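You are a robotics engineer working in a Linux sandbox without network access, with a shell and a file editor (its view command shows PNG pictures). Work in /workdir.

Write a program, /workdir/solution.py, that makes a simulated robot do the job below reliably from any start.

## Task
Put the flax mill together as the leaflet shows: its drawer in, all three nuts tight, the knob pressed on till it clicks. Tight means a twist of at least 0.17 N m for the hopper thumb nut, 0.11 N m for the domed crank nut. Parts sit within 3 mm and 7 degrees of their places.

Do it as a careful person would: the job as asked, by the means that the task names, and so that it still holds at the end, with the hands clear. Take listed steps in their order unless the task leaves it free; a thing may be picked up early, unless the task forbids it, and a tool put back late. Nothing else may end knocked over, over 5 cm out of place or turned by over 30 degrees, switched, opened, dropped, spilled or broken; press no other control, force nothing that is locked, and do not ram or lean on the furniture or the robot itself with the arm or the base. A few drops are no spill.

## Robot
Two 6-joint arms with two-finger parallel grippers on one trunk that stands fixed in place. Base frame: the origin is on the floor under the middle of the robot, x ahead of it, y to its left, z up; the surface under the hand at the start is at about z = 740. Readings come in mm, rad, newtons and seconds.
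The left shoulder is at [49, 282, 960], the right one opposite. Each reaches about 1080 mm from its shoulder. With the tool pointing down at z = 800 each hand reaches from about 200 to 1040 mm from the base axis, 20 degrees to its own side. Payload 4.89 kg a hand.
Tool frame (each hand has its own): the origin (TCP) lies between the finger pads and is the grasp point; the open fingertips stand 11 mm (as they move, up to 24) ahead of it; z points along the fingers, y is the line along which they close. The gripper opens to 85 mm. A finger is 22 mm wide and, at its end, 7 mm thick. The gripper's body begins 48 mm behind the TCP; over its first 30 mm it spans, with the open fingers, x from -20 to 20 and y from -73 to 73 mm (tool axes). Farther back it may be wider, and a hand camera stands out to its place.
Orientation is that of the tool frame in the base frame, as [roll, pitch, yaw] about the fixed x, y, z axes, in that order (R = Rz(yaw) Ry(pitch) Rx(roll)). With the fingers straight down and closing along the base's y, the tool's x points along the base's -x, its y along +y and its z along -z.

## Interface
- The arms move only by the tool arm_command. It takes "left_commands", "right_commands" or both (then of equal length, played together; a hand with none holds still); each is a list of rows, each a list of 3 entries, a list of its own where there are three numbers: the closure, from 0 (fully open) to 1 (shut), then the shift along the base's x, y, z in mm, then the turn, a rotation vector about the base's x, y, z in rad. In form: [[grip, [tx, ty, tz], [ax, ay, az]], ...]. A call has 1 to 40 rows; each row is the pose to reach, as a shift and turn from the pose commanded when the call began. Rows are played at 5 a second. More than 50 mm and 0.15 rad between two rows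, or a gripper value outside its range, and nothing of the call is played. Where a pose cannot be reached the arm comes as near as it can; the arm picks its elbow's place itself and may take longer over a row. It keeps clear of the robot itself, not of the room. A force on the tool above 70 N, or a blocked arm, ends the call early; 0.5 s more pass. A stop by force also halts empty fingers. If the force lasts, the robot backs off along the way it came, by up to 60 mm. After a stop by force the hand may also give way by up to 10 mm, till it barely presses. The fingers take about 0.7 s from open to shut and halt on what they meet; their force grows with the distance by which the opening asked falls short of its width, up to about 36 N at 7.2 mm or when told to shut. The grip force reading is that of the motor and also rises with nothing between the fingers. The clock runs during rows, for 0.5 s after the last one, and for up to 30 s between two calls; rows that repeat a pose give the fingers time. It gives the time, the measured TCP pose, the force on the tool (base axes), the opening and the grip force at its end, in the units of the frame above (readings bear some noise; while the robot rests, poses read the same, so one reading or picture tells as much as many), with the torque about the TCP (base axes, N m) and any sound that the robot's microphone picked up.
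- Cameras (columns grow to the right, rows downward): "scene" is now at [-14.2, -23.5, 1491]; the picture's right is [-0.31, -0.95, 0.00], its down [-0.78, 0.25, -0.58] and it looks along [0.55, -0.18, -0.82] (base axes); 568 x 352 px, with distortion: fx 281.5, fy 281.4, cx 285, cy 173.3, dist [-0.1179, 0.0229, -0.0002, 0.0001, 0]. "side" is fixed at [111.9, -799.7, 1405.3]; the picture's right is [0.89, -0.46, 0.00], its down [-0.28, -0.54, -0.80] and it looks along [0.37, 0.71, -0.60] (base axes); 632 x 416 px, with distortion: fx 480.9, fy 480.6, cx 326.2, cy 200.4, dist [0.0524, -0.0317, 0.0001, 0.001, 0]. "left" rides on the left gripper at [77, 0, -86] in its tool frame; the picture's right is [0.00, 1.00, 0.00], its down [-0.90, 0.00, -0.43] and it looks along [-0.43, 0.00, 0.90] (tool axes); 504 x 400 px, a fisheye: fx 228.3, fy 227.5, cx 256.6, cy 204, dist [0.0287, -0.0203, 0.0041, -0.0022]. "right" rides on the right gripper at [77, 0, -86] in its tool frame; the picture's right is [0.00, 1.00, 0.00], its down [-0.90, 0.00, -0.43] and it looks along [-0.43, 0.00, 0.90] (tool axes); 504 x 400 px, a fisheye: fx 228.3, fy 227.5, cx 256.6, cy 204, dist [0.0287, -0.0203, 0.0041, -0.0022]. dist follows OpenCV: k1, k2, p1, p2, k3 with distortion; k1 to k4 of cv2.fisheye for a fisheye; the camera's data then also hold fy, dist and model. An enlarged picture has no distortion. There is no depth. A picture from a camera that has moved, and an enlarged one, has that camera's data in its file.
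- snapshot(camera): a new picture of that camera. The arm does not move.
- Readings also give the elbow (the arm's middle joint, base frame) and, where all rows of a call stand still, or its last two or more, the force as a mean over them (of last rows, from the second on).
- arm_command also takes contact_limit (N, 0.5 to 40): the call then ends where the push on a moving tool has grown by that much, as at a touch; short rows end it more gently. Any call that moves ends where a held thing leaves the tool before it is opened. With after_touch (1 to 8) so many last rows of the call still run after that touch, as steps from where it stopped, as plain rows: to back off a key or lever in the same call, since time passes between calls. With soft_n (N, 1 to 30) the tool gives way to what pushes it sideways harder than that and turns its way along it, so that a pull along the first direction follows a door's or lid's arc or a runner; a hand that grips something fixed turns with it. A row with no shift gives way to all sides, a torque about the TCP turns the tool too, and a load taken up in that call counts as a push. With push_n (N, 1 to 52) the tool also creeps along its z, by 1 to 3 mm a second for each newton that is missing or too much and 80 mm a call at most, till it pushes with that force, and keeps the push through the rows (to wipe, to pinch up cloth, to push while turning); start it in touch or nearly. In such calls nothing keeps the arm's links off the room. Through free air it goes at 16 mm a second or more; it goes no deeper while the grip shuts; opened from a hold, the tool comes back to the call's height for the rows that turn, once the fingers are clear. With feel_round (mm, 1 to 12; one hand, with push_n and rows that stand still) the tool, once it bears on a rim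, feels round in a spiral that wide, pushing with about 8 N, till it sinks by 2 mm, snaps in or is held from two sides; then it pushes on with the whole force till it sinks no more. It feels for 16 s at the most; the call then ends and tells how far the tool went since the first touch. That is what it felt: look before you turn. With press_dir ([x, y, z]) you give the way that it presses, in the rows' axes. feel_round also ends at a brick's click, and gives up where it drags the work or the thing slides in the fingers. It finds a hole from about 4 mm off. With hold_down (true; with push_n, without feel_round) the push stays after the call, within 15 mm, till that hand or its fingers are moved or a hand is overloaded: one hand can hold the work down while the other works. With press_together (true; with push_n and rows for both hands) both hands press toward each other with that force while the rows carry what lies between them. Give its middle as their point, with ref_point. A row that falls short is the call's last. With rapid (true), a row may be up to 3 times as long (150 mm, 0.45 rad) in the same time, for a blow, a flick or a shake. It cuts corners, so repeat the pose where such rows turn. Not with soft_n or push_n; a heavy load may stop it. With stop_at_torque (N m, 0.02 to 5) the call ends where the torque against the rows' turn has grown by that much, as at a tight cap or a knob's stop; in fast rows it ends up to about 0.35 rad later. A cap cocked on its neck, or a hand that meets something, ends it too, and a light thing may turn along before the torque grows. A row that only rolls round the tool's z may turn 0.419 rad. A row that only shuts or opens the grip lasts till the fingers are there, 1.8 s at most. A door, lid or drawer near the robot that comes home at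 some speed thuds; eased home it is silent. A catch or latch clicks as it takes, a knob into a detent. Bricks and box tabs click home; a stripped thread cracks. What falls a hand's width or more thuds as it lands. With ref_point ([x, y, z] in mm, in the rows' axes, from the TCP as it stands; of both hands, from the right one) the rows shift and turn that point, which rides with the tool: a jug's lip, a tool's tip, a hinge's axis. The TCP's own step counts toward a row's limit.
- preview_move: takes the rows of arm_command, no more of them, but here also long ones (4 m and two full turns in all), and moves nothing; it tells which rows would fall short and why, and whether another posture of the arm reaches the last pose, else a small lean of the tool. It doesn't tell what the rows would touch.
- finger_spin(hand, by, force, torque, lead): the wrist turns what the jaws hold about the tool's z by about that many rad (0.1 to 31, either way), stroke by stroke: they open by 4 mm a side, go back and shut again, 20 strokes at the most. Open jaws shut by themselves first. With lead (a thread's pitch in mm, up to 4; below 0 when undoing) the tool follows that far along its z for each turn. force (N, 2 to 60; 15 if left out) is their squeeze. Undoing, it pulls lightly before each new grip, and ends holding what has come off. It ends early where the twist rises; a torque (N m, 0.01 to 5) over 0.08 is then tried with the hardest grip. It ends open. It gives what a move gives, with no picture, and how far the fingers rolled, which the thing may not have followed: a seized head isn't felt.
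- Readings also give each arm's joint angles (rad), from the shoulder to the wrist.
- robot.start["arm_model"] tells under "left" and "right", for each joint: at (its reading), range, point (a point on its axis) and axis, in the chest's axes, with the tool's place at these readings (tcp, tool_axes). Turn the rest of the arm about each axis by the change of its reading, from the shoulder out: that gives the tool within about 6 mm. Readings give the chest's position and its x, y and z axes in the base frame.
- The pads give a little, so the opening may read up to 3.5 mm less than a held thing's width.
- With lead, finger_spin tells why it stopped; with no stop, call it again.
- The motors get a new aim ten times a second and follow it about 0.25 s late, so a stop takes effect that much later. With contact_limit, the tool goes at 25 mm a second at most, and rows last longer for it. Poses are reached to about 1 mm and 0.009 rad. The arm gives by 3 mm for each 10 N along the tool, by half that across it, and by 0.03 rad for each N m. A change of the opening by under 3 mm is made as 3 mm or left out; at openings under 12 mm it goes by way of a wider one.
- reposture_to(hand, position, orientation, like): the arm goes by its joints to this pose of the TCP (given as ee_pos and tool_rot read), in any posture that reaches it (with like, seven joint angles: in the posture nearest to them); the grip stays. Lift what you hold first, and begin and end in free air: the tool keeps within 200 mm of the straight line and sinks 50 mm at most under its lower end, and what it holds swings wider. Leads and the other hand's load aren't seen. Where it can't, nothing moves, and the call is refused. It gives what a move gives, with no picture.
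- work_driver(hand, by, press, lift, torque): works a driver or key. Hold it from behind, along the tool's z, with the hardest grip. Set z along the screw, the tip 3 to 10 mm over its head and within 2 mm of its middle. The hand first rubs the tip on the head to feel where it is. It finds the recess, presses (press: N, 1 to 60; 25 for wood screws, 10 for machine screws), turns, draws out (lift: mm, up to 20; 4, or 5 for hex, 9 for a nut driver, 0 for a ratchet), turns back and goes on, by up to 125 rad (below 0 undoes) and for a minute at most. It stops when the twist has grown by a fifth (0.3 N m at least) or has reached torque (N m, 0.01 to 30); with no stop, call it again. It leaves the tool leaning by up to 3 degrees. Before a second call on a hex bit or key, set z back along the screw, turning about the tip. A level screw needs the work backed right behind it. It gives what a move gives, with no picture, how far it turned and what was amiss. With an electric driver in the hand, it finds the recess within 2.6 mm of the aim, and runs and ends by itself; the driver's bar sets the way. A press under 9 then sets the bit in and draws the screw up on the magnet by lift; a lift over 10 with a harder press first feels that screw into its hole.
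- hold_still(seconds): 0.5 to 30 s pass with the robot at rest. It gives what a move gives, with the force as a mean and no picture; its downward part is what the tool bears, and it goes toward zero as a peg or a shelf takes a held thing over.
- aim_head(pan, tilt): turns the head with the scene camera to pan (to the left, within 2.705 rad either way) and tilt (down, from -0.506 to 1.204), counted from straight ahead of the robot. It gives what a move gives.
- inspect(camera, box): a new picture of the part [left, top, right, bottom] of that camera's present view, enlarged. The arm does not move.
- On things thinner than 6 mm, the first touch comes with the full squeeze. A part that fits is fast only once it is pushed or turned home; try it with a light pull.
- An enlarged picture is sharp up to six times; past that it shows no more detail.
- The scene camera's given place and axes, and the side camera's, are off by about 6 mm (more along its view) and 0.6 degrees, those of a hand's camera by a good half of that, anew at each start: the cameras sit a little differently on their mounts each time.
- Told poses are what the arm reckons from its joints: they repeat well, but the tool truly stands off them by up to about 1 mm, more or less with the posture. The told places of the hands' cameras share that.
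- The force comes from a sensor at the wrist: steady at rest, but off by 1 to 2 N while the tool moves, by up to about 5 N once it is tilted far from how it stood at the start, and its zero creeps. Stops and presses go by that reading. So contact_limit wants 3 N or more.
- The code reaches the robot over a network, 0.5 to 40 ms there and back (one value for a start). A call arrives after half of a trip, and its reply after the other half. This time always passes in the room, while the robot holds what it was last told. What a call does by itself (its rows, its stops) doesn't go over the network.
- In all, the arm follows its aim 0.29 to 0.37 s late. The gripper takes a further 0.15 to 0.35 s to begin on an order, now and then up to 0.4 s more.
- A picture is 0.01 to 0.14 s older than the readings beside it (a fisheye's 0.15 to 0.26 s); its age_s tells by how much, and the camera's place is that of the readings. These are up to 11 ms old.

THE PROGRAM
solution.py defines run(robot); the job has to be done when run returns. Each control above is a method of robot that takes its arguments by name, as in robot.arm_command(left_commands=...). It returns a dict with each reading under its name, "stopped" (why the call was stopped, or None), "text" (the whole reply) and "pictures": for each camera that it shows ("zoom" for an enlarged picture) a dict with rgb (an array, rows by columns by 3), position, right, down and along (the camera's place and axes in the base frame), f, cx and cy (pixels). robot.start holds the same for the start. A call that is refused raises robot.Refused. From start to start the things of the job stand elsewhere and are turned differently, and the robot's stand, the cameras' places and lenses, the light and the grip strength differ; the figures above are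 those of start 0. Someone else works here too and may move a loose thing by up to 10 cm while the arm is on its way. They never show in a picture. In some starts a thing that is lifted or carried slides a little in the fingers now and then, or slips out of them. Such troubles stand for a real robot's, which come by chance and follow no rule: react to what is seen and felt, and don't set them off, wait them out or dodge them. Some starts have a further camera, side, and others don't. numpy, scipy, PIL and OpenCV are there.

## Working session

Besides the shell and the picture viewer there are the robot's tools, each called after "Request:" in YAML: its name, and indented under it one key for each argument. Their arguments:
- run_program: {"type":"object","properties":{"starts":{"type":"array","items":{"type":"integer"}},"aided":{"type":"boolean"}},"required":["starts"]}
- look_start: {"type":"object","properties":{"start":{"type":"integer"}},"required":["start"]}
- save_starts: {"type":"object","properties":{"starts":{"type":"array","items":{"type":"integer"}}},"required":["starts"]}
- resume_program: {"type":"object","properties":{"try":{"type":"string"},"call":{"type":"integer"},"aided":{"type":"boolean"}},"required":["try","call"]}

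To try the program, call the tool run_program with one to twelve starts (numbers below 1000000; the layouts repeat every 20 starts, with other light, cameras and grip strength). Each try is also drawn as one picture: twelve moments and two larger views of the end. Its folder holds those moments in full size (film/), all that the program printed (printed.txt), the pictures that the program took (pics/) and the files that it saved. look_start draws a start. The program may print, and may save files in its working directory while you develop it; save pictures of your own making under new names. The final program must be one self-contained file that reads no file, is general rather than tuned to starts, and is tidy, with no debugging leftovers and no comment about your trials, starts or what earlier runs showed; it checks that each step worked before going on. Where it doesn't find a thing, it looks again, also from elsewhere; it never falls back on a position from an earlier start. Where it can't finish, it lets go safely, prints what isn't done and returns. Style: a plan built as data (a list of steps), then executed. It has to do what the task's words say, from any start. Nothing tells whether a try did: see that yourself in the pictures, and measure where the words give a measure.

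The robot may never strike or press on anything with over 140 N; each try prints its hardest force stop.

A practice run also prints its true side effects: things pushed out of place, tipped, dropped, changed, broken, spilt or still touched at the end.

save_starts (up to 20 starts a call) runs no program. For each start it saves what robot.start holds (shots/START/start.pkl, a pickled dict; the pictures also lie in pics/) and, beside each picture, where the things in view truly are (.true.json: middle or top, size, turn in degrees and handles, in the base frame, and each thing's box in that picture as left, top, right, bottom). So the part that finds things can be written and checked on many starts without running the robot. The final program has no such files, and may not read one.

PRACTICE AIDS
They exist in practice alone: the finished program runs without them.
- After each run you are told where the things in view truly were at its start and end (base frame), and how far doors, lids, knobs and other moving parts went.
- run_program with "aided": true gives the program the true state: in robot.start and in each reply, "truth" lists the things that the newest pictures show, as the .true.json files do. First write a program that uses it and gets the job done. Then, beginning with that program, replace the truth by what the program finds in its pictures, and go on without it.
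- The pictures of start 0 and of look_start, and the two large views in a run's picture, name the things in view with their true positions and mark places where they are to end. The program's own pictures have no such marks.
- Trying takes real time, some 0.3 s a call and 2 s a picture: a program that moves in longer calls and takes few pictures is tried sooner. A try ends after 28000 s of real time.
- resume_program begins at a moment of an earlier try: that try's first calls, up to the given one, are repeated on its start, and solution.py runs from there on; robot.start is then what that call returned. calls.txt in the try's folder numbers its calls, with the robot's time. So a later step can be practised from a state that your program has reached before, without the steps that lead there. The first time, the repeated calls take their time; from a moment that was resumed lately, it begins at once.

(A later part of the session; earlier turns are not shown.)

Request:
run_program:
  starts: [1003,1004,1005,1006,1007,1008,1009,1010,1011,1012,1013,1014]

```text
start 1003: the program ran to its end; ended at 921 s after 554 calls; force stops 0; side effects: none; picture: runs/045_start1003/film.png
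truly, at the start (base frame, mm): mill body middle [584.0, -66.0, 789.0], turned -98.0 degrees; burr ring middle [377.0, -25.0, 751.0], turned -154.0 degrees; burr spindle middle [679.0, -52.0, 792.0], turned 14.0 degrees; mill hopper middle [616.0, 140.0, 766.0], turned -110.0 degrees; flanged bush middle [504.0, -216.0, 751.0], turned 20.0 degrees; hopper cover middle [388.0, -147.0, 744.0], turned -82.0 degrees; spacer collar middle [513.0, -338.0, 745.0], turned 176.0 degrees; mill crank middle [381.0, -348.0, 752.0], turned 85.0 degrees; meal drawer middle [460.0, 212.0, 761.0], turned -176.0 degrees; hopper thumb nut middle [679.0, -178.0, 747.0], turned 75.0 degrees; hopper thumb nut middle [623.0, -258.0, 747.0], turned 70.0 degrees; domed crank nut middle [545.0, -233.0, 749.0], turned 1.0 degrees; crank knob middle [596.0, -311.0, 756.0], turned 165.0 degrees; leaflet middle [850.0, -72.0, 873.0], turned -87.0 degrees
truly, at the end (base frame, mm): mill body middle [584.0, -66.0, 789.0], turned -97.0 degrees; burr ring middle [584.0, -67.0, 819.0], turned -97.0 degrees; burr spindle middle [584.0, -67.0, 860.0], turned 173.0 degrees; mill hopper middle [584.0, -66.0, 846.0], turned -96.0 degrees; flanged bush middle [584.0, -67.0, 872.0], turned 28.0 degrees; hopper cover middle [584.0, -66.0, 876.0], turned -75.0 degrees; spacer collar middle [584.0, -67.0, 888.0], turned -147.0 degrees; mill crank middle [579.0, -103.0, 903.0], turned -97.0 degrees; meal drawer middle [564.0, -65.0, 773.0], turned -97.0 degrees; hopper thumb nut middle [575.0, -132.0, 833.0], turned -15.0 degrees; hopper thumb nut middle [592.0, -1.0, 833.0], turned 142.0 degrees; domed crank nut middle [584.0, -67.0, 911.0], turned -63.0 degrees; crank knob middle [574.0, -140.0, 913.0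], turned -158.0 degrees
Done: find the parts.
Trying to start the drawer in its slot: the drawer is not where it was.
Done: start the drawer in its slot.
Done: push the drawer home.
Done: seat the burr ring.
Done: stand the spindle in the ring.
Done: put the hopper on.
Done: start the first thumb nut.
Done: tighten the first thumb nut.
Done: start the second thumb nut.
Done: tighten the second thumb nut.
Done: put the flanged bush in.
Done: put the cover on.
Done: put the spacer collar on.
Done: put the crank on.
Done: start the domed nut.
Done: tighten the domed nut.
Done: set the knob on its pin.
Done: swing the crank to where the leaflet shows it.
Done: press the knob till it clicks.
Done: level the crank.
Done: take the hands away.

start 1004: the program ran to its end; ended at 899 s after 529 calls; force stops 0; side effects: none; picture: runs/045_start1004/film.png
truly, at the start (base frame, mm): mill body middle [499.0, -182.0, 789.0], turned -173.0 degrees; burr ring middle [271.0, 37.0, 751.0], turned 92.0 degrees; burr spindle middle [331.0, 264.0, 792.0], turned 44.0 degrees; mill hopper middle [461.0, 294.0, 766.0], turned -130.0 degrees; flanged bush middle [330.0, -165.0, 751.0], turned 112.0 degrees; hopper cover middle [252.0, -78.0, 744.0], turned 170.0 degrees; spacer collar middle [279.0, 105.0, 745.0], turned -167.0 degrees; mill crank middle [320.0, -52.0, 752.0], turned -78.0 degrees; meal drawer middle [537.0, 56.0, 761.0], turned 109.0 degrees; hopper thumb nut middle [335.0, -300.0, 747.0], turned 101.0 degrees; hopper thumb nut middle [568.0, -297.0, 747.0], turned -41.0 degrees; domed crank nut middle [519.0, -28.0, 749.0], turned -71.0 degrees; crank knob middle [420.0, 34.0, 756.0], turned 9.0 degrees; leaflet middle [739.0, -28.0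, 873.0], turned -95.0 degrees
truly, at the end (base frame, mm): mill body middle [499.0, -181.0, 789.0], turned -173.0 degrees; burr ring middle [499.0, -181.0, 819.0], turned 6.0 degrees; burr spindle middle [498.0, -181.0, 860.0], turned 98.0 degrees; mill hopper middle [498.0, -180.0, 846.0], turned -173.0 degrees; flanged bush middle [498.0, -181.0, 872.0], turned 106.0 degrees; hopper cover middle [498.0, -180.0, 876.0], turned 147.0 degrees; spacer collar middle [497.0, -181.0, 888.0], turned 168.0 degrees; mill crank middle [460.0, -186.0, 903.0], turned -171.0 degrees; meal drawer middle [496.0, -161.0, 773.0], turned -173.0 degrees; hopper thumb nut middle [564.0, -173.0, 833.0], turned 112.0 degrees; hopper thumb nut middle [433.0, -189.0, 833.0], turned -89.0 degrees; domed crank nut middle [497.0, -181.0, 911.0], turned -105.0 degrees; crank knob middle [424.0, -192.0, 912.0], turned -14.0 degrees
Done: find the parts.
Done: start the drawer in its slot.
Done: push the drawer home.
Done: seat the burr ring.
Done: stand the spindle in the ring.
Done: put the hopper on.
Done: start the first thumb nut.
Done: tighten the first thumb nut.
Done: start the second thumb nut.
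Done: tighten the second thumb nut.
Done: put the flanged bush in.
Done: put the cover on.
Done: put the spacer collar on.
Done: put the crank on.
Done: start the domed nut.
Done: tighten the domed nut.
Done: set the knob on its pin.
Done: swing the crank to where the leaflet shows it.
Done: press the knob till it clicks.
Done: level the crank.
Done: take the hands away.

start 1005: the program ran to its end; ended at 913 s after 529 calls; force stops 0; side effects: none; picture: runs/045_start1005/film.png
truly, at the start (base frame, mm): mill body middle [323.0, -27.0, 789.0], turned 155.0 degrees; burr ring middle [247.0, 317.0, 751.0], turned -12.0 degrees; burr spindle middle [406.0, 326.0, 792.0], turned 88.0 degrees; mill hopper middle [501.0, 284.0, 766.0], turned 87.0 degrees; flanged bush middle [242.0, -311.0, 751.0], turned 17.0 degrees; hopper cover middle [390.0, -228.0, 744.0], turned -29.0 degrees; spacer collar middle [453.0, 80.0, 745.0], turned 9.0 degrees; mill crank middle [473.0, -32.0, 752.0], turned 61.0 degrees; meal drawer middle [282.0, 169.0, 761.0], turned -171.0 degrees; hopper thumb nut middle [289.0, -271.0, 747.0], turned 104.0 degrees; hopper thumb nut middle [550.0, -196.0, 747.0], turned -49.0 degrees; domed crank nut middle [550.0, -72.0, 749.0], turned -52.0 degrees; crank knob middle [455.0, -139.0, 756.0], turned 135.0 degrees; leaflet middle [723.0, 121.0, 873.0], turned -99.0 degrees
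truly, at the end (base frame, mm): mill body middle [323.0, -28.0, 789.0], turned 155.0 degrees; burr ring middle [323.0, -27.0, 819.0], turned 156.0 degrees; burr spindle middle [322.0, -27.0, 861.0], turned 64.0 degrees; mill hopper middle [323.0, -27.0, 846.0], turned -25.0 degrees; flanged bush middle [323.0, -27.0, 871.0], turned 99.0 degrees; hopper cover middle [323.0, -27.0, 876.0], turned -9.0 degrees; spacer collar middle [322.0, -27.0, 888.0], turned -8.0 degrees; mill crank middle [288.0, -11.0, 902.0], turned 154.0 degrees; meal drawer middle [332.0, -10.0, 773.0], turned 155.0 degrees; hopper thumb nut middle [263.0, 0.0, 833.0], turned 87.0 degrees; hopper thumb nut middle [383.0, -55.0, 833.0], turned -85.0 degrees; domed crank nut middle [322.0, -27.0, 912.0], turned 151.0 degrees; crank knob middle [255.0, 5.0, 911.0], turned 170.0 degrees
Done: find the parts.
Done: start the drawer in its slot.
Done: push the drawer home.
Done: seat the burr ring.
Done: stand the spindle in the ring.
Done: put the hopper on.
Done: start the first thumb nut.
Done: tighten the first thumb nut.
Done: start the second thumb nut.
Done: tighten the second thumb nut.
Done: put the flanged bush in.
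Done: put the cover on.
Done: put the spacer collar on.
Done: put the crank on.
Done: start the domed nut.
Done: tighten the domed nut.
Done: set the knob on its pin.
Done: swing the crank to where the leaflet shows it.
Done: press the knob till it clicks.
Done: level the crank.
Done: take the hands away.

start 1006: the program ran to its end; ended at 915 s after 537 calls; force stops 0; side effects: none; picture: runs/045_start1006/film.png
truly, at the start (base frame, mm): mill body middle [538.0, -86.0, 789.0], turned 11.0 degrees; burr ring middle [313.0, -123.0, 751.0], turned 76.0 degrees; burr spindle middle [397.0, -164.0, 792.0], turned -65.0 degrees; mill hopper middle [633.0, 191.0, 766.0], turned -97.0 degrees; flanged bush middle [403.0, -86.0, 751.0], turned 132.0 degrees; hopper cover middle [544.0, -341.0, 744.0], turned 157.0 degrees; spacer collar middle [407.0, -224.0, 745.0], turned -70.0 degrees; mill crank middle [689.0, -294.0, 752.0], turned -64.0 degrees; meal drawer middle [380.0, 320.0, 761.0], turned 105.0 degrees; hopper thumb nut middle [282.0, -194.0, 747.0], turned -25.0 degrees; hopper thumb nut middle [488.0, -438.0, 747.0], turned -144.0 degrees; domed crank nut middle [431.0, -306.0, 749.0], turned -124.0 degrees; crank knob middle [343.0, -56.0, 756.0], turned -155.0 degrees; leaflet middle [812.0, 5.0, 873.0], turned -88.0 degrees
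truly, at the end (base frame, mm): mill body middle [538.0, -85.0, 789.0], turned 11.0 degrees; burr ring middle [538.0, -85.0, 819.0], turned 9.0 degrees; burr spindle middle [539.0, -85.0, 860.0], turned -169.0 degrees; mill hopper middle [539.0, -85.0, 846.0], turned -169.0 degrees; flanged bush middle [539.0, -85.0, 872.0], turned 128.0 degrees; hopper cover middle [539.0, -85.0, 876.0], turned -177.0 degrees; spacer collar middle [540.0, -85.0, 888.0], turned -75.0 degrees; mill crank middle [577.0, -77.0, 902.0], turned 11.0 degrees; meal drawer middle [541.0, -105.0, 773.0], turned 11.0 degrees; hopper thumb nut middle [603.0, -73.0, 833.0], turned -44.0 degrees; hopper thumb nut middle [473.0, -97.0, 833.0], turned -123.0 degrees; domed crank nut middle [541.0, -85.0, 911.0], turned -73.0 degrees; crank knob middle [613.0, -70.0, 912.0], turned -157.0 degrees
Done: find the parts.
Done: start the drawer in its slot.
Done: push the drawer home.
Done: seat the burr ring.
Done: stand the spindle in the ring.
Trying to put the hopper on: the hopper has left the fingers.
Done: put the hopper on.
Done: start the first thumb nut.
Done: tighten the first thumb nut.
Done: start the second thumb nut.
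Done: tighten the second thumb nut.
Done: put the flanged bush in.
Done: put the cover on.
Done: put the spacer collar on.
Done: put the crank on.
Done: start the domed nut.
Done: tighten the domed nut.
Done: set the knob on its pin.
Done: swing the crank to where the leaflet shows it.
Done: press the knob till it clicks.
Done: level the crank.
Done: take the hands away.

start 1007: the program ran to its end; ended at 878 s after 525 calls; force stops 0; side effects: none; picture: runs/045_start1007/film.png
truly, at the start (base frame, mm): mill body middle [514.0, -50.0, 789.0], turned 95.0 degrees; burr ring middle [260.0, 188.0, 751.0], turned 162.0 degrees; burr spindle middle [369.0, 39.0, 792.0], turned -159.0 degrees; mill hopper middle [425.0, 181.0, 766.0], turned -99.0 degrees; flanged bush middle [363.0, -255.0, 751.0], turned -13.0 degrees; hopper cover middle [451.0, -302.0, 744.0], turned 7.0 degrees; spacer collar middle [254.0, -192.0, 745.0], turned 88.0 degrees; mill crank middle [548.0, 210.0, 752.0], turned -48.0 degrees; meal drawer middle [273.0, 366.0, 761.0], turned -175.0 degrees; hopper thumb nut middle [371.0, -151.0, 747.0], turned -29.0 degrees; hopper thumb nut middle [520.0, 137.0, 747.0], turned -15.0 degrees; domed crank nut middle [477.0, -176.0, 749.0], turned 35.0 degrees; crank knob middle [344.0, -17.0, 756.0], turned -156.0 degrees; leaflet middle [743.0, 64.0, 873.0], turned -91.0 degrees
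truly, at the end (base frame, mm): mill body middle [450.0, -56.0, 789.0], turned 97.0 degrees; burr ring middle [450.0, -56.0, 819.0], turned 98.0 degrees; burr spindle middle [450.0, -56.0, 860.0], turned -176.0 degrees; mill hopper middle [451.0, -57.0, 846.0], turned -83.0 degrees; flanged bush middle [450.0, -57.0, 871.0], turned 6.0 degrees; hopper cover middle [450.0, -57.0, 876.0], turned 43.0 degrees; spacer collar middle [450.0, -56.0, 888.0], turned 92.0 degrees; mill crank middle [447.0, -20.0, 903.0], turned 95.0 degrees; meal drawer middle [469.0, -54.0, 773.0], turned 97.0 degrees; hopper thumb nut middle [441.0, 9.0, 833.0], turned -136.0 degrees; hopper thumb nut middle [458.0, -122.0, 833.0], turned -51.0 degrees; domed crank nut middle [451.0, -56.0, 911.0], turned 95.0 degrees; crank knob middle [444.0, 17.0, 914.0], turned 150.0 degrees
Done: find the parts.
Done: start the drawer in its slot.
Done: push the drawer home.
Done: seat the burr ring.
Done: stand the spindle in the ring.
Done: put the hopper on.
Done: start the first thumb nut.
Done: tighten the first thumb nut.
Done: start the second thumb nut.
Done: tighten the second thumb nut.
Done: put the flanged bush in.
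Done: put the cover on.
Done: put the spacer collar on.
Done: put the crank on.
Done: start the domed nut.
Done: tighten the domed nut.
Done: set the knob on its pin.
Done: swing the crank to where the leaflet shows it.
Done: press the knob till it clicks.
Done: level the crank.
Done: take the hands away.

start 1008: the program ran to its end; ended at 962 s after 601 calls; force stops 1, the hardest at 70 N; side effects: none; picture: runs/045_start1008/film.png
truly, at the start (base frame, mm): mill body middle [461.0, -45.0, 789.0], turned -88.0 degrees; burr ring middle [497.0, 94.0, 751.0], turned 173.0 degrees; burr spindle middle [437.0, -182.0, 792.0], turned 161.0 degrees; mill hopper middle [497.0, 253.0, 766.0], turned 93.0 degrees; flanged bush middle [505.0, -246.0, 751.0], turned -16.0 degrees; hopper cover middle [269.0, -111.0, 744.0], turned -143.0 degrees; spacer collar middle [577.0, -327.0, 745.0], turned 50.0 degrees; mill crank middle [261.0, -312.0, 752.0], turned -75.0 degrees; meal drawer middle [356.0, 173.0, 761.0], turned 14.0 degrees; hopper thumb nut middle [374.0, -104.0, 747.0], turned -52.0 degrees; hopper thumb nut middle [345.0, -51.0, 747.0], turned 34.0 degrees; domed crank nut middle [412.0, -278.0, 749.0], turned -1.0 degrees; crank knob middle [573.0, -122.0, 756.0], turned 153.0 degrees; leaflet middle [753.0, -45.0, 873.0], turned -92.0 degrees
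truly, at the end (base frame, mm): mill body middle [459.0, -46.0, 789.0], turned -88.0 degrees; burr ring middle [459.0, -46.0, 819.0], turned 90.0 degrees; burr spindle middle [459.0, -47.0, 860.0], turned 4.0 degrees; mill hopper middle [459.0, -46.0, 846.0], turned 93.0 degrees; flanged bush middle [459.0, -47.0, 872.0], turned 6.0 degrees; hopper cover middle [459.0, -46.0, 876.0], turned 159.0 degrees; spacer collar middle [459.0, -48.0, 888.0], turned 100.0 degrees; mill crank middle [461.0, -85.0, 903.0], turned -86.0 degrees; meal drawer middle [439.0, -46.0, 773.0], turned -88.0 degrees; hopper thumb nut middle [462.0, -112.0, 833.0], turned -150.0 degrees; hopper thumb nut middle [456.0, 20.0, 833.0], turned -175.0 degrees; domed crank nut middle [460.0, -48.0, 911.0], turned -51.0 degrees; crank knob middle [464.0, -121.0, 912.0], turned 172.0 degrees
Done: find the parts.
Trying to start the drawer in its slot: the fingers did not close on the cover.
Done: start the drawer in its slot.
Done: push the drawer home.
Done: seat the burr ring.
Done: stand the spindle in the ring.
Done: put the hopper on.
Done: start the first thumb nut.
Done: tighten the first thumb nut.
Done: start the second thumb nut.
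Done: tighten the second thumb nut.
Done: put the flanged bush in.
Done: put the cover on.
Done: put the spacer collar on.
Done: put the crank on.
Done: start the domed nut.
Done: tighten the domed nut.
Done: set the knob on its pin.
Done: swing the crank to where the leaflet shows it.
Done: press the knob till it clicks.
Done: level the crank.
Done: take the hands away.

start 1009: the program ran to its end; ended at 882 s after 517 calls; force stops 0; side effects: none; picture: runs/045_start1009/film.png
truly, at the start (base frame, mm): mill body middle [707.0, -12.0, 789.0], turned -88.0 degrees; burr ring middle [762.0, 185.0, 751.0], turned -82.0 degrees; burr spindle middle [576.0, -246.0, 792.0], turned -12.0 degrees; mill hopper middle [773.0, 323.0, 766.0], turned -159.0 degrees; flanged bush middle [581.0, -138.0, 751.0], turned 132.0 degrees; hopper cover middle [590.0, 57.0, 744.0], turned 29.0 degrees; spacer collar middle [790.0, -206.0, 745.0], turned 95.0 degrees; mill crank middle [512.0, -329.0, 752.0], turned 147.0 degrees; meal drawer middle [581.0, 224.0, 761.0], turned -43.0 degrees; hopper thumb nut middle [627.0, -346.0, 747.0], turned -7.0 degrees; hopper thumb nut middle [501.0, 114.0, 747.0], turned 74.0 degrees; domed crank nut middle [589.0, -296.0, 749.0], turned -56.0 degrees; crank knob middle [803.0, 25.0, 756.0], turned 169.0 degrees
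truly, at the end (base frame, mm): mill body middle [706.0, -12.0, 789.0], turned -88.0 degrees; burr ring middle [706.0, -12.0, 819.0], turned -88.0 degrees; burr spindle middle [706.0, -12.0, 860.0], turned 93.0 degrees; mill hopper middle [706.0, -11.0, 846.0], turned 93.0 degrees; flanged bush middle [706.0, -12.0, 872.0], turned 143.0 degrees; hopper cover middle [706.0, -11.0, 876.0], turned 17.0 degrees; spacer collar middle [705.0, -12.0, 888.0], turned 132.0 degrees; mill crank middle [707.0, -49.0, 903.0], turned -87.0 degrees; meal drawer middle [687.0, -13.0, 773.0], turned -88.0 degrees; hopper thumb nut middle [709.0, -78.0, 833.0], turned -88.0 degrees; hopper thumb nut middle [704.0, 54.0, 833.0], turned 82.0 degrees; domed crank nut middle [705.0, -13.0, 911.0], turned -49.0 degrees; crank knob middle [709.0, -86.0, 913.0], turned 174.0 degrees
Done: find the parts.
Done: start the drawer in its slot.
Done: push the drawer home.
Done: seat the burr ring.
Done: stand the spindle in the ring.
Done: put the hopper on.
Done: start the first thumb nut.
Done: tighten the first thumb nut.
Done: start the second thumb nut.
Done: tighten the second thumb nut.
Done: put the flanged bush in.
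Done: put the cover on.
Done: put the spacer collar on.
Done: put the crank on.
Done: start the domed nut.
Done: tighten the domed nut.
Done: set the knob on its pin.
Done: swing the crank to where the leaflet shows it.
Done: press the knob till it clicks.
Done: level the crank.
Done: take the hands away.

start 1010: the program ran to its end; ended at 1268 s after 776 calls; force stops 0; side effects: none; picture: runs/045_start1010/film.png
truly, at the start (base frame, mm): mill body middle [550.0, -42.0, 789.0], turned 39.0 degrees; burr ring middle [378.0, -29.0, 751.0], turned 179.0 degrees; burr spindle middle [389.0, 116.0, 792.0], turned 170.0 degrees; mill hopper middle [577.0, 218.0, 766.0], turned -77.0 degrees; flanged bush middle [664.0, -208.0, 751.0], turned 61.0 degrees; hopper cover middle [350.0, -114.0, 744.0], turned 0.0 degrees; spacer collar middle [453.0, -236.0, 745.0], turned 159.0 degrees; mill crank middle [328.0, 37.0, 752.0], turned -165.0 degrees; meal drawer middle [447.0, 293.0, 761.0], turned 105.0 degrees; hopper thumb nut middle [551.0, 89.0, 747.0], turned -162.0 degrees; hopper thumb nut middle [614.0, -171.0, 747.0], turned 169.0 degrees; domed crank nut middle [542.0, -232.0, 749.0], turned 1.0 degrees; crank knob middle [290.0, -44.0, 756.0], turned 37.0 degrees; leaflet middle [807.0, -120.0, 873.0], turned -93.0 degrees
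truly, at the end (base frame, mm): mill body middle [548.0, -41.0, 789.0], turned 39.0 degrees; burr ring middle [548.0, -41.0, 819.0], turned -141.0 degrees; burr spindle middle [549.0, -41.0, 861.0], turned 38.0 degrees; mill hopper middle [549.0, -42.0, 846.0], turned -140.0 degrees; flanged bush middle [549.0, -41.0, 872.0], turned 144.0 degrees; hopper cover middle [549.0, -41.0, 876.0], turned -35.0 degrees; spacer collar middle [550.0, -41.0, 888.0], turned 178.0 degrees; mill crank middle [579.0, -18.0, 902.0], turned 38.0 degrees; meal drawer middle [560.0, -57.0, 773.0], turned 39.0 degrees; hopper thumb nut middle [497.0, -83.0, 833.0], turned 150.0 degrees; hopper thumb nut middle [599.0, 0.0, 833.0], turned 120.0 degrees; domed crank nut middle [550.0, -41.0, 911.0], turned 79.0 degrees; crank knob middle [608.0, 5.0, 912.0], turned 64.0 degrees
Done: find the parts.
Done: start the drawer in its slot.
Done: push the drawer home.
Done: seat the burr ring.
Done: stand the spindle in the ring.
Done: put the hopper on.
Done: start the first thumb nut.
Done: tighten the first thumb nut.
Trying to start the second thumb nut: the thumb nut has left the fingers.
Trying to start the second thumb nut: the thumb nut has left the fingers.
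Done: start the second thumb nut.
Done: tighten the second thumb nut.
Done: put the flanged bush in.
Trying to put the cover on: the cover does not go down to its place.
Done: put the cover on.
Done: put the spacer collar on.
Done: put the crank on.
Done: start the domed nut.
Done: tighten the domed nut.
Done: set the knob on its pin.
Done: swing the crank to where the leaflet shows it.
Done: press the knob till it clicks.
Done: level the crank.
Done: take the hands away.

start 1011: the program ran to its end; ended at 832 s after 486 calls; force stops 0; side effects: none; picture: runs/045_start1011/film.png
truly, at the start (base frame, mm): mill body middle [589.0, 89.0, 789.0], turned 76.0 degrees; burr ring middle [506.0, -81.0, 751.0], turned -93.0 degrees; burr spindle middle [695.0, 12.0, 792.0], turned 123.0 degrees; mill hopper middle [703.0, 349.0, 766.0], turned -137.0 degrees; flanged bush middle [705.0, -84.0, 751.0], turned 92.0 degrees; hopper cover middle [481.0, -188.0, 744.0], turned -154.0 degrees; spacer collar middle [646.0, 214.0, 745.0], turned 19.0 degrees; mill crank middle [741.0, -307.0, 752.0], turned -68.0 degrees; meal drawer middle [464.0, 267.0, 761.0], turned 15.0 degrees; hopper thumb nut middle [442.0, -85.0, 747.0], turned -153.0 degrees; hopper thumb nut middle [447.0, 74.0, 747.0], turned 22.0 degrees; domed crank nut middle [584.0, -231.0, 749.0], turned 174.0 degrees; crank knob middle [415.0, -318.0, 756.0], turned 116.0 degrees
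truly, at the end (base frame, mm): mill body middle [587.0, 89.0, 789.0], turned 76.0 degrees; burr ring middle [587.0, 89.0, 819.0], turned -104.0 degrees; burr spindle middle [588.0, 90.0, 860.0], turned 76.0 degrees; mill hopper middle [587.0, 90.0, 846.0], turned -104.0 degrees; flanged bush middle [588.0, 90.0, 872.0], turned 108.0 degrees; hopper cover middle [587.0, 90.0, 876.0], turned -137.0 degrees; spacer collar middle [588.0, 91.0, 888.0], turned 1.0 degrees; mill crank middle [596.0, 127.0, 903.0], turned 76.0 degrees; meal drawer middle [606.0, 85.0, 773.0], turned 76.0 degrees; hopper thumb nut middle [603.0, 153.0, 833.0], turned 168.0 degrees; hopper thumb nut middle [572.0, 25.0, 833.0], turned -65.0 degrees; domed crank nut middle [588.0, 92.0, 911.0], turned -79.0 degrees; crank knob middle [605.0, 162.0, 912.0], turned 162.0 degrees
Done: find the parts.
Done: start the drawer in its slot.
Done: push the drawer home.
Done: seat the burr ring.
Done: stand the spindle in the ring.
Done: put the hopper on.
Done: start the first thumb nut.
Done: tighten the first thumb nut.
Done: start the second thumb nut.
Done: tighten the second thumb nut.
Done: put the flanged bush in.
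Done: put the cover on.
Done: put the spacer collar on.
Done: put the crank on.
Done: start the domed nut.
Done: tighten the domed nut.
Done: set the knob on its pin.
Done: swing the crank to where the leaflet shows it.
Done: press the knob till it clicks.
Done: level the crank.
Done: take the hands away.

start 1012: the program ran to its end; ended at 1076 s after 624 calls; force stops 0; side effects: none; picture: runs/045_start1012/film.png
truly, at the start (base frame, mm): mill body middle [474.0, 55.0, 789.0], turned -161.0 degrees; burr ring middle [365.0, 201.0, 751.0], turned 148.0 degrees; burr spindle middle [336.0, 17.0, 792.0], turned 132.0 degrees; mill hopper middle [552.0, 264.0, 766.0], turned -94.0 degrees; flanged bush middle [632.0, -54.0, 751.0], turned 4.0 degrees; hopper cover middle [608.0, -241.0, 744.0], turned 99.0 degrees; spacer collar middle [422.0, -75.0, 745.0], turned 82.0 degrees; mill crank middle [565.0, -110.0, 752.0], turned -24.0 degrees; meal drawer middle [405.0, 342.0, 761.0], turned 62.0 degrees; hopper thumb nut middle [518.0, -213.0, 747.0], turned -110.0 degrees; hopper thumb nut middle [342.0, 104.0, 747.0], turned 134.0 degrees; domed crank nut middle [318.0, -45.0, 749.0], turned -173.0 degrees; crank knob middle [424.0, -256.0, 756.0], turned -102.0 degrees; leaflet middle [804.0, 33.0, 873.0], turned -92.0 degrees
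truly, at the end (base frame, mm): mill body middle [473.0, 57.0, 789.0], turned -158.0 degrees; burr ring middle [473.0, 57.0, 819.0], turned -158.0 degrees; burr spindle middle [472.0, 57.0, 861.0], turned 111.0 degrees; mill hopper middle [472.0, 57.0, 846.0], turned -158.0 degrees; flanged bush middle [472.0, 56.0, 872.0], turned 26.0 degrees; hopper cover middle [472.0, 56.0, 876.0], turned 90.0 degrees; spacer collar middle [471.0, 56.0, 888.0], turned 100.0 degrees; mill crank middle [437.0, 43.0, 902.0], turned -159.0 degrees; meal drawer middle [465.0, 76.0, 773.0], turned -158.0 degrees; hopper thumb nut middle [411.0, 33.0, 833.0], turned -95.0 degrees; hopper thumb nut middle [534.0, 82.0, 833.0], turned -140.0 degrees; domed crank nut middle [470.0, 56.0, 911.0], turned -136.0 degrees; crank knob middle [402.0, 30.0, 912.0], turned -19.0 degrees
Done: find the parts.
Done: start the drawer in its slot.
Done: push the drawer home.
Done: seat the burr ring.
Done: stand the spindle in the ring.
Done: put the hopper on.
Done: start the first thumb nut.
Done: tighten the first thumb nut.
Done: start the second thumb nut.
Done: tighten the second thumb nut.
Done: put the flanged bush in.
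Done: put the cover on.
Done: put the spacer collar on.
Trying to put the crank on: the crank is not where it was.
Done: put the crank on.
Done: start the domed nut.
Done: tighten the domed nut.
Trying to set the knob on its pin: the mill is not where it was.
Done: set the knob on its pin.
Done: swing the crank to where the leaflet shows it.
Done: press the knob till it clicks.
Done: level the crank.
Done: take the hands away.

start 1013: the program ran to its end; ended at 941 s after 549 calls; force stops 0; side effects: none; picture: runs/045_start1013/film.png
truly, at the start (base frame, mm): mill body middle [566.0, 18.0, 789.0], turned -169.0 degrees; burr ring middle [420.0, 150.0, 751.0], turned 86.0 degrees; burr spindle middle [447.0, 260.0, 792.0], turned -66.0 degrees; mill hopper middle [551.0, 274.0, 766.0], turned -106.0 degrees; flanged bush middle [337.0, 153.0, 751.0], turned -91.0 degrees; hopper cover middle [406.0, -49.0, 744.0], turned -15.0 degrees; spacer collar middle [508.0, 157.0, 745.0], turned -153.0 degrees; mill crank middle [690.0, -156.0, 752.0], turned 83.0 degrees; meal drawer middle [591.0, 499.0, 761.0], turned 125.0 degrees; hopper thumb nut middle [400.0, -263.0, 747.0], turned -94.0 degrees; hopper thumb nut middle [585.0, 137.0, 747.0], turned 22.0 degrees; domed crank nut middle [445.0, -191.0, 749.0], turned -53.0 degrees; crank knob middle [520.0, -213.0, 756.0], turned 92.0 degrees; leaflet middle [809.0, 158.0, 873.0], turned -96.0 degrees
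truly, at the end (base frame, mm): mill body middle [566.0, 21.0, 789.0], turned -167.0 degrees; burr ring middle [566.0, 21.0, 819.0], turned 12.0 degrees; burr spindle middle [565.0, 21.0, 860.0], turned -77.0 degrees; mill hopper middle [566.0, 21.0, 846.0], turned -167.0 degrees; flanged bush middle [566.0, 21.0, 872.0], turned -92.0 degrees; hopper cover middle [566.0, 20.0, 876.0], turned -10.0 degrees; spacer collar middle [565.0, 20.0, 888.0], turned -100.0 degrees; mill crank middle [529.0, 13.0, 903.0], turned -167.0 degrees; meal drawer middle [562.0, 40.0, 773.0], turned -167.0 degrees; hopper thumb nut middle [501.0, 6.0, 833.0], turned -100.0 degrees; hopper thumb nut middle [630.0, 35.0, 833.0], turned -74.0 degrees; domed crank nut middle [565.0, 20.0, 911.0], turned 161.0 degrees; crank knob middle [494.0, 4.0, 914.0], turned 123.0 degrees; orange ring cup middle [390.0, -770.0, 754.0], turned -90.0 degrees; pink ring cup middle [495.0, -770.0, 754.0], turned -90.0 degrees
Done: find the parts.
Done: start the drawer in its slot.
Done: push the drawer home.
Done: seat the burr ring.
Done: stand the spindle in the ring.
Done: put the hopper on.
Done: start the first thumb nut.
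Done: tighten the first thumb nut.
Done: start the second thumb nut.
Done: tighten the second thumb nut.
Done: put the flanged bush in.
Done: put the cover on.
Done: put the spacer collar on.
Done: put the crank on.
Done: start the domed nut.
Done: tighten the domed nut.
Done: set the knob on its pin.
Done: swing the crank to where the leaflet shows it.
Done: press the knob till it clicks.
Done: level the crank.
Done: take the hands away.

start 1014: the program ran to its end; ended at 837 s after 502 calls; force stops 0; side effects: none; picture: runs/045_start1014/film.png
truly, at the start (base frame, mm): mill body middle [420.0, 66.0, 789.0], turned 9.0 degrees; burr ring middle [349.0, 183.0, 751.0], turned 70.0 degrees; burr spindle middle [652.0, 65.0, 792.0], turned 1.0 degrees; mill hopper middle [541.0, 310.0, 766.0], turned 64.0 degrees; flanged bush middle [570.0, -114.0, 751.0], turned 61.0 degrees; hopper cover middle [480.0, -151.0, 744.0], turned 98.0 degrees; spacer collar middle [552.0, 103.0, 745.0], turned -45.0 degrees; mill crank middle [355.0, -82.0, 752.0], turned -54.0 degrees; meal drawer middle [393.0, 310.0, 761.0], turned -12.0 degrees; hopper thumb nut middle [623.0, -65.0, 747.0], turned 91.0 degrees; hopper thumb nut middle [444.0, -215.0, 747.0], turned 62.0 degrees; domed crank nut middle [578.0, -8.0, 749.0], turned 144.0 degrees; crank knob middle [646.0, -118.0, 756.0], turned -142.0 degrees; leaflet middle [801.0, 64.0, 873.0], turned -89.0 degrees
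truly, at the end (base frame, mm): mill body middle [420.0, 66.0, 789.0], turned 9.0 degrees; burr ring middle [420.0, 66.0, 819.0], turned 8.0 degrees; burr spindle middle [421.0, 66.0, 861.0], turned 100.0 degrees; mill hopper middle [420.0, 66.0, 846.0], turned 9.0 degrees; flanged bush middle [421.0, 66.0, 872.0], turned 85.0 degrees; hopper cover middle [420.0, 66.0, 876.0], turned 122.0 degrees; spacer collar middle [422.0, 66.0, 888.0], turned -31.0 degrees; mill crank middle [458.0, 71.0, 902.0], turned 10.0 degrees; meal drawer middle [424.0, 47.0, 773.0], turned 9.0 degrees; hopper thumb nut middle [355.0, 56.0, 833.0], turned 70.0 degrees; hopper thumb nut middle [485.0, 76.0, 833.0], turned 78.0 degrees; domed crank nut middle [422.0, 66.0, 911.0], turned 2.0 degrees; crank knob middle [494.0, 77.0, 912.0], turned -116.0 degrees
Done: find the parts.
Done: start the drawer in its slot.
Done: push the drawer home.
Done: seat the burr ring.
Done: stand the spindle in the ring.
Done: put the hopper on.
Done: start the first thumb nut.
Done: tighten the first thumb nut.
Done: start the second thumb nut.
Done: tighten the second thumb nut.
Done: put the flanged bush in.
Done: put the cover on.
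Done: put the spacer collar on.
Done: put the crank on.
Done: start the domed nut.
Done: tighten the domed nut.
Done: set the knob on its pin.
Done: swing the crank to where the leaflet shows it.
Done: press the knob till it clicks.
Done: level the crank.
Done: take the hands away.
```

```bash
cd /workdir; md5sum solution.py; wc -l solution.py; ls runs | tail -15; cat runs/045_start1008/printed.txt; ls runs/045_start1008; grep -n -i -E "stop|force" runs/045_start1008/calls.txt | head -40
```

```text
33a7fd34be5a311ed0d3c4e4703bc224  solution.py
2096 solution.py
044_start97
044_start98
044_start99
045_start1003
045_start1004
045_start1005
045_start1006
045_start1007
045_start1008
045_start1009
045_start1010
045_start1011
045_start1012
045_start1013
045_start1014
Done: find the parts.
Trying to start the drawer in its slot: the fingers did not close on the cover.
Done: start the drawer in its slot.
Done: push the drawer home.
Done: seat the burr ring.
Done: stand the spindle in the ring.
Done: put the hopper on.
Done: start the first thumb nut.
Done: tighten the first thumb nut.
Done: start the second thumb nut.
Done: tighten the second thumb nut.
Done: put the flanged bush in.
Done: put the cover on.
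Done: put the spacer collar on.
Done: put the crank on.
Done: start the domed nut.
Done: tighten the domed nut.
Done: set the knob on its pin.
Done: swing the crank to where the leaflet shows it.
Done: press the knob till it clicks.
Done: level the crank.
Done: take the hands away.
calls.txt
film
film.png
pics
printed.txt
solution.py
```

```bash
cd /workdir; head -c 3000 runs/045_start1008/calls.txt; wc runs/045_start1008/calls.txt
```

```text
1 0.0 s preview_move
2 2.7 s arm_command
3 2.7 s preview_move
4 4.9 s arm_command
5 4.9 s inspect
6 4.9 s inspect
7 5.0 s inspect
8 5.0 s inspect
9 5.0 s inspect
10 5.0 s inspect
11 5.1 s inspect
12 5.1 s inspect
13 5.1 s preview_move
14 7.5 s arm_command
15 7.5 s preview_move
16 10.0 s arm_command
17 10.0 s inspect
18 10.0 s inspect
19 10.0 s inspect
20 10.1 s inspect
21 10.1 s inspect
22 10.1 s inspect
23 10.1 s inspect
24 10.2 s inspect
25 18.8 s preview_move
26 21.6 s arm_command
27 21.6 s preview_move
28 23.6 s arm_command
29 23.7 s inspect
30 23.7 s preview_move
31 25.5 s arm_command
32 25.5 s inspect
33 25.6 s preview_move
34 27.6 s arm_command
35 27.6 s inspect
36 27.6 s preview_move
37 33.1 s arm_command
38 33.1 s inspect
39 35.5 s preview_move
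40 40.5 s arm_command
41 40.6 s preview_move
42 43.2 s arm_command
43 43.2 s inspect
44 43.2 s preview_move
45 45.1 s arm_command
46 45.1 s inspect
47 45.1 s preview_move
48 47.1 s arm_command
49 47.2 s inspect
50 47.2 s preview_move
51 52.6 s arm_command
52 52.7 s inspect
53 72.0 s preview_move
54 73.8 s arm_command
55 73.9 s inspect
56 74.0 s preview_move
57 78.8 s arm_command
58 78.8 s inspect
59 79.9 s preview_move
60 80.0 s preview_move
61 82.6 s arm_command
62 82.6 s preview_move
63 85.2 s arm_command
64 86.6 s arm_command
65 86.8 s preview_move
66 86.8 s preview_move
67 91.6 s arm_command
68 91.7 s preview_move
69 93.3 s arm_command
70 94.5 s arm_command
71 94.5 s preview_move
72 95.7 s arm_command
73 95.8 s preview_move
74 97.6 s arm_command
75 97.6 s inspect
76 97.7 s preview_move
77 103.1 s arm_command
78 103.2 s inspect
79 104.9 s preview_move
80 104.9 s preview_move
81 109.7 s arm_command
82 109.8 s preview_move
83 112.3 s arm_command
84 114.2 s arm_command
85 115.8 s arm_command
86 115.9 s preview_move
87 116.7 s arm_command
88 116.7 s preview_move
89 117.5 s arm_command
90 117.5 s preview_move
91 122.7 s arm_command
92 122.8 s preview_move
93 123.6 s arm_command
94 123.6 s preview_move
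95 127.2 s arm_command
96 127.2 s preview_move
97 130.5 s arm_command
98 130.5 s inspect
99 130.5 s inspect
100 130.5 s inspect
101 130.6 s inspect
102 130.6 s inspect
103 130.6 s inspect
104 130.6 s inspect
105 130.7 s inspect
106 130.7 s preview_move
107 133.1 s arm_command
108 133.1 s preview_move
109 135.6 s arm_command
110 135.6 s inspect
111 135.6 s inspect
112 135.6 s inspect
113 135.6 s inspect
114 135.7 s inspect
115 135.7 s inspect
116 135.7 s inspect
117 135.7 s inspect
118 144.5 s preview_move
119 147.2 s arm_command
120 147.3 s preview_move
121 150.3 s arm_command
122 150.3 s inspect
123 150.4 s preview_move
124 155.2 s arm_command
125 155.2 s inspect
126 163.4 s preview_move
127 164.6 s arm_command
128 164.6 s inspect
129 164.7 s preview_move
130 169.5 s arm_command
131 169.5 s inspect
132 170.9 s preview_move
133 170.9 s preview_move
134 173.5 s arm_command
135 173.5 s preview_move
136 176.1 s arm_command
137 178.0 s arm_command
138 178.2 s preview_move
139 178.2 s preview_move
140 183.2  601  2404 13932 runs/045_start1008/calls.txt
```

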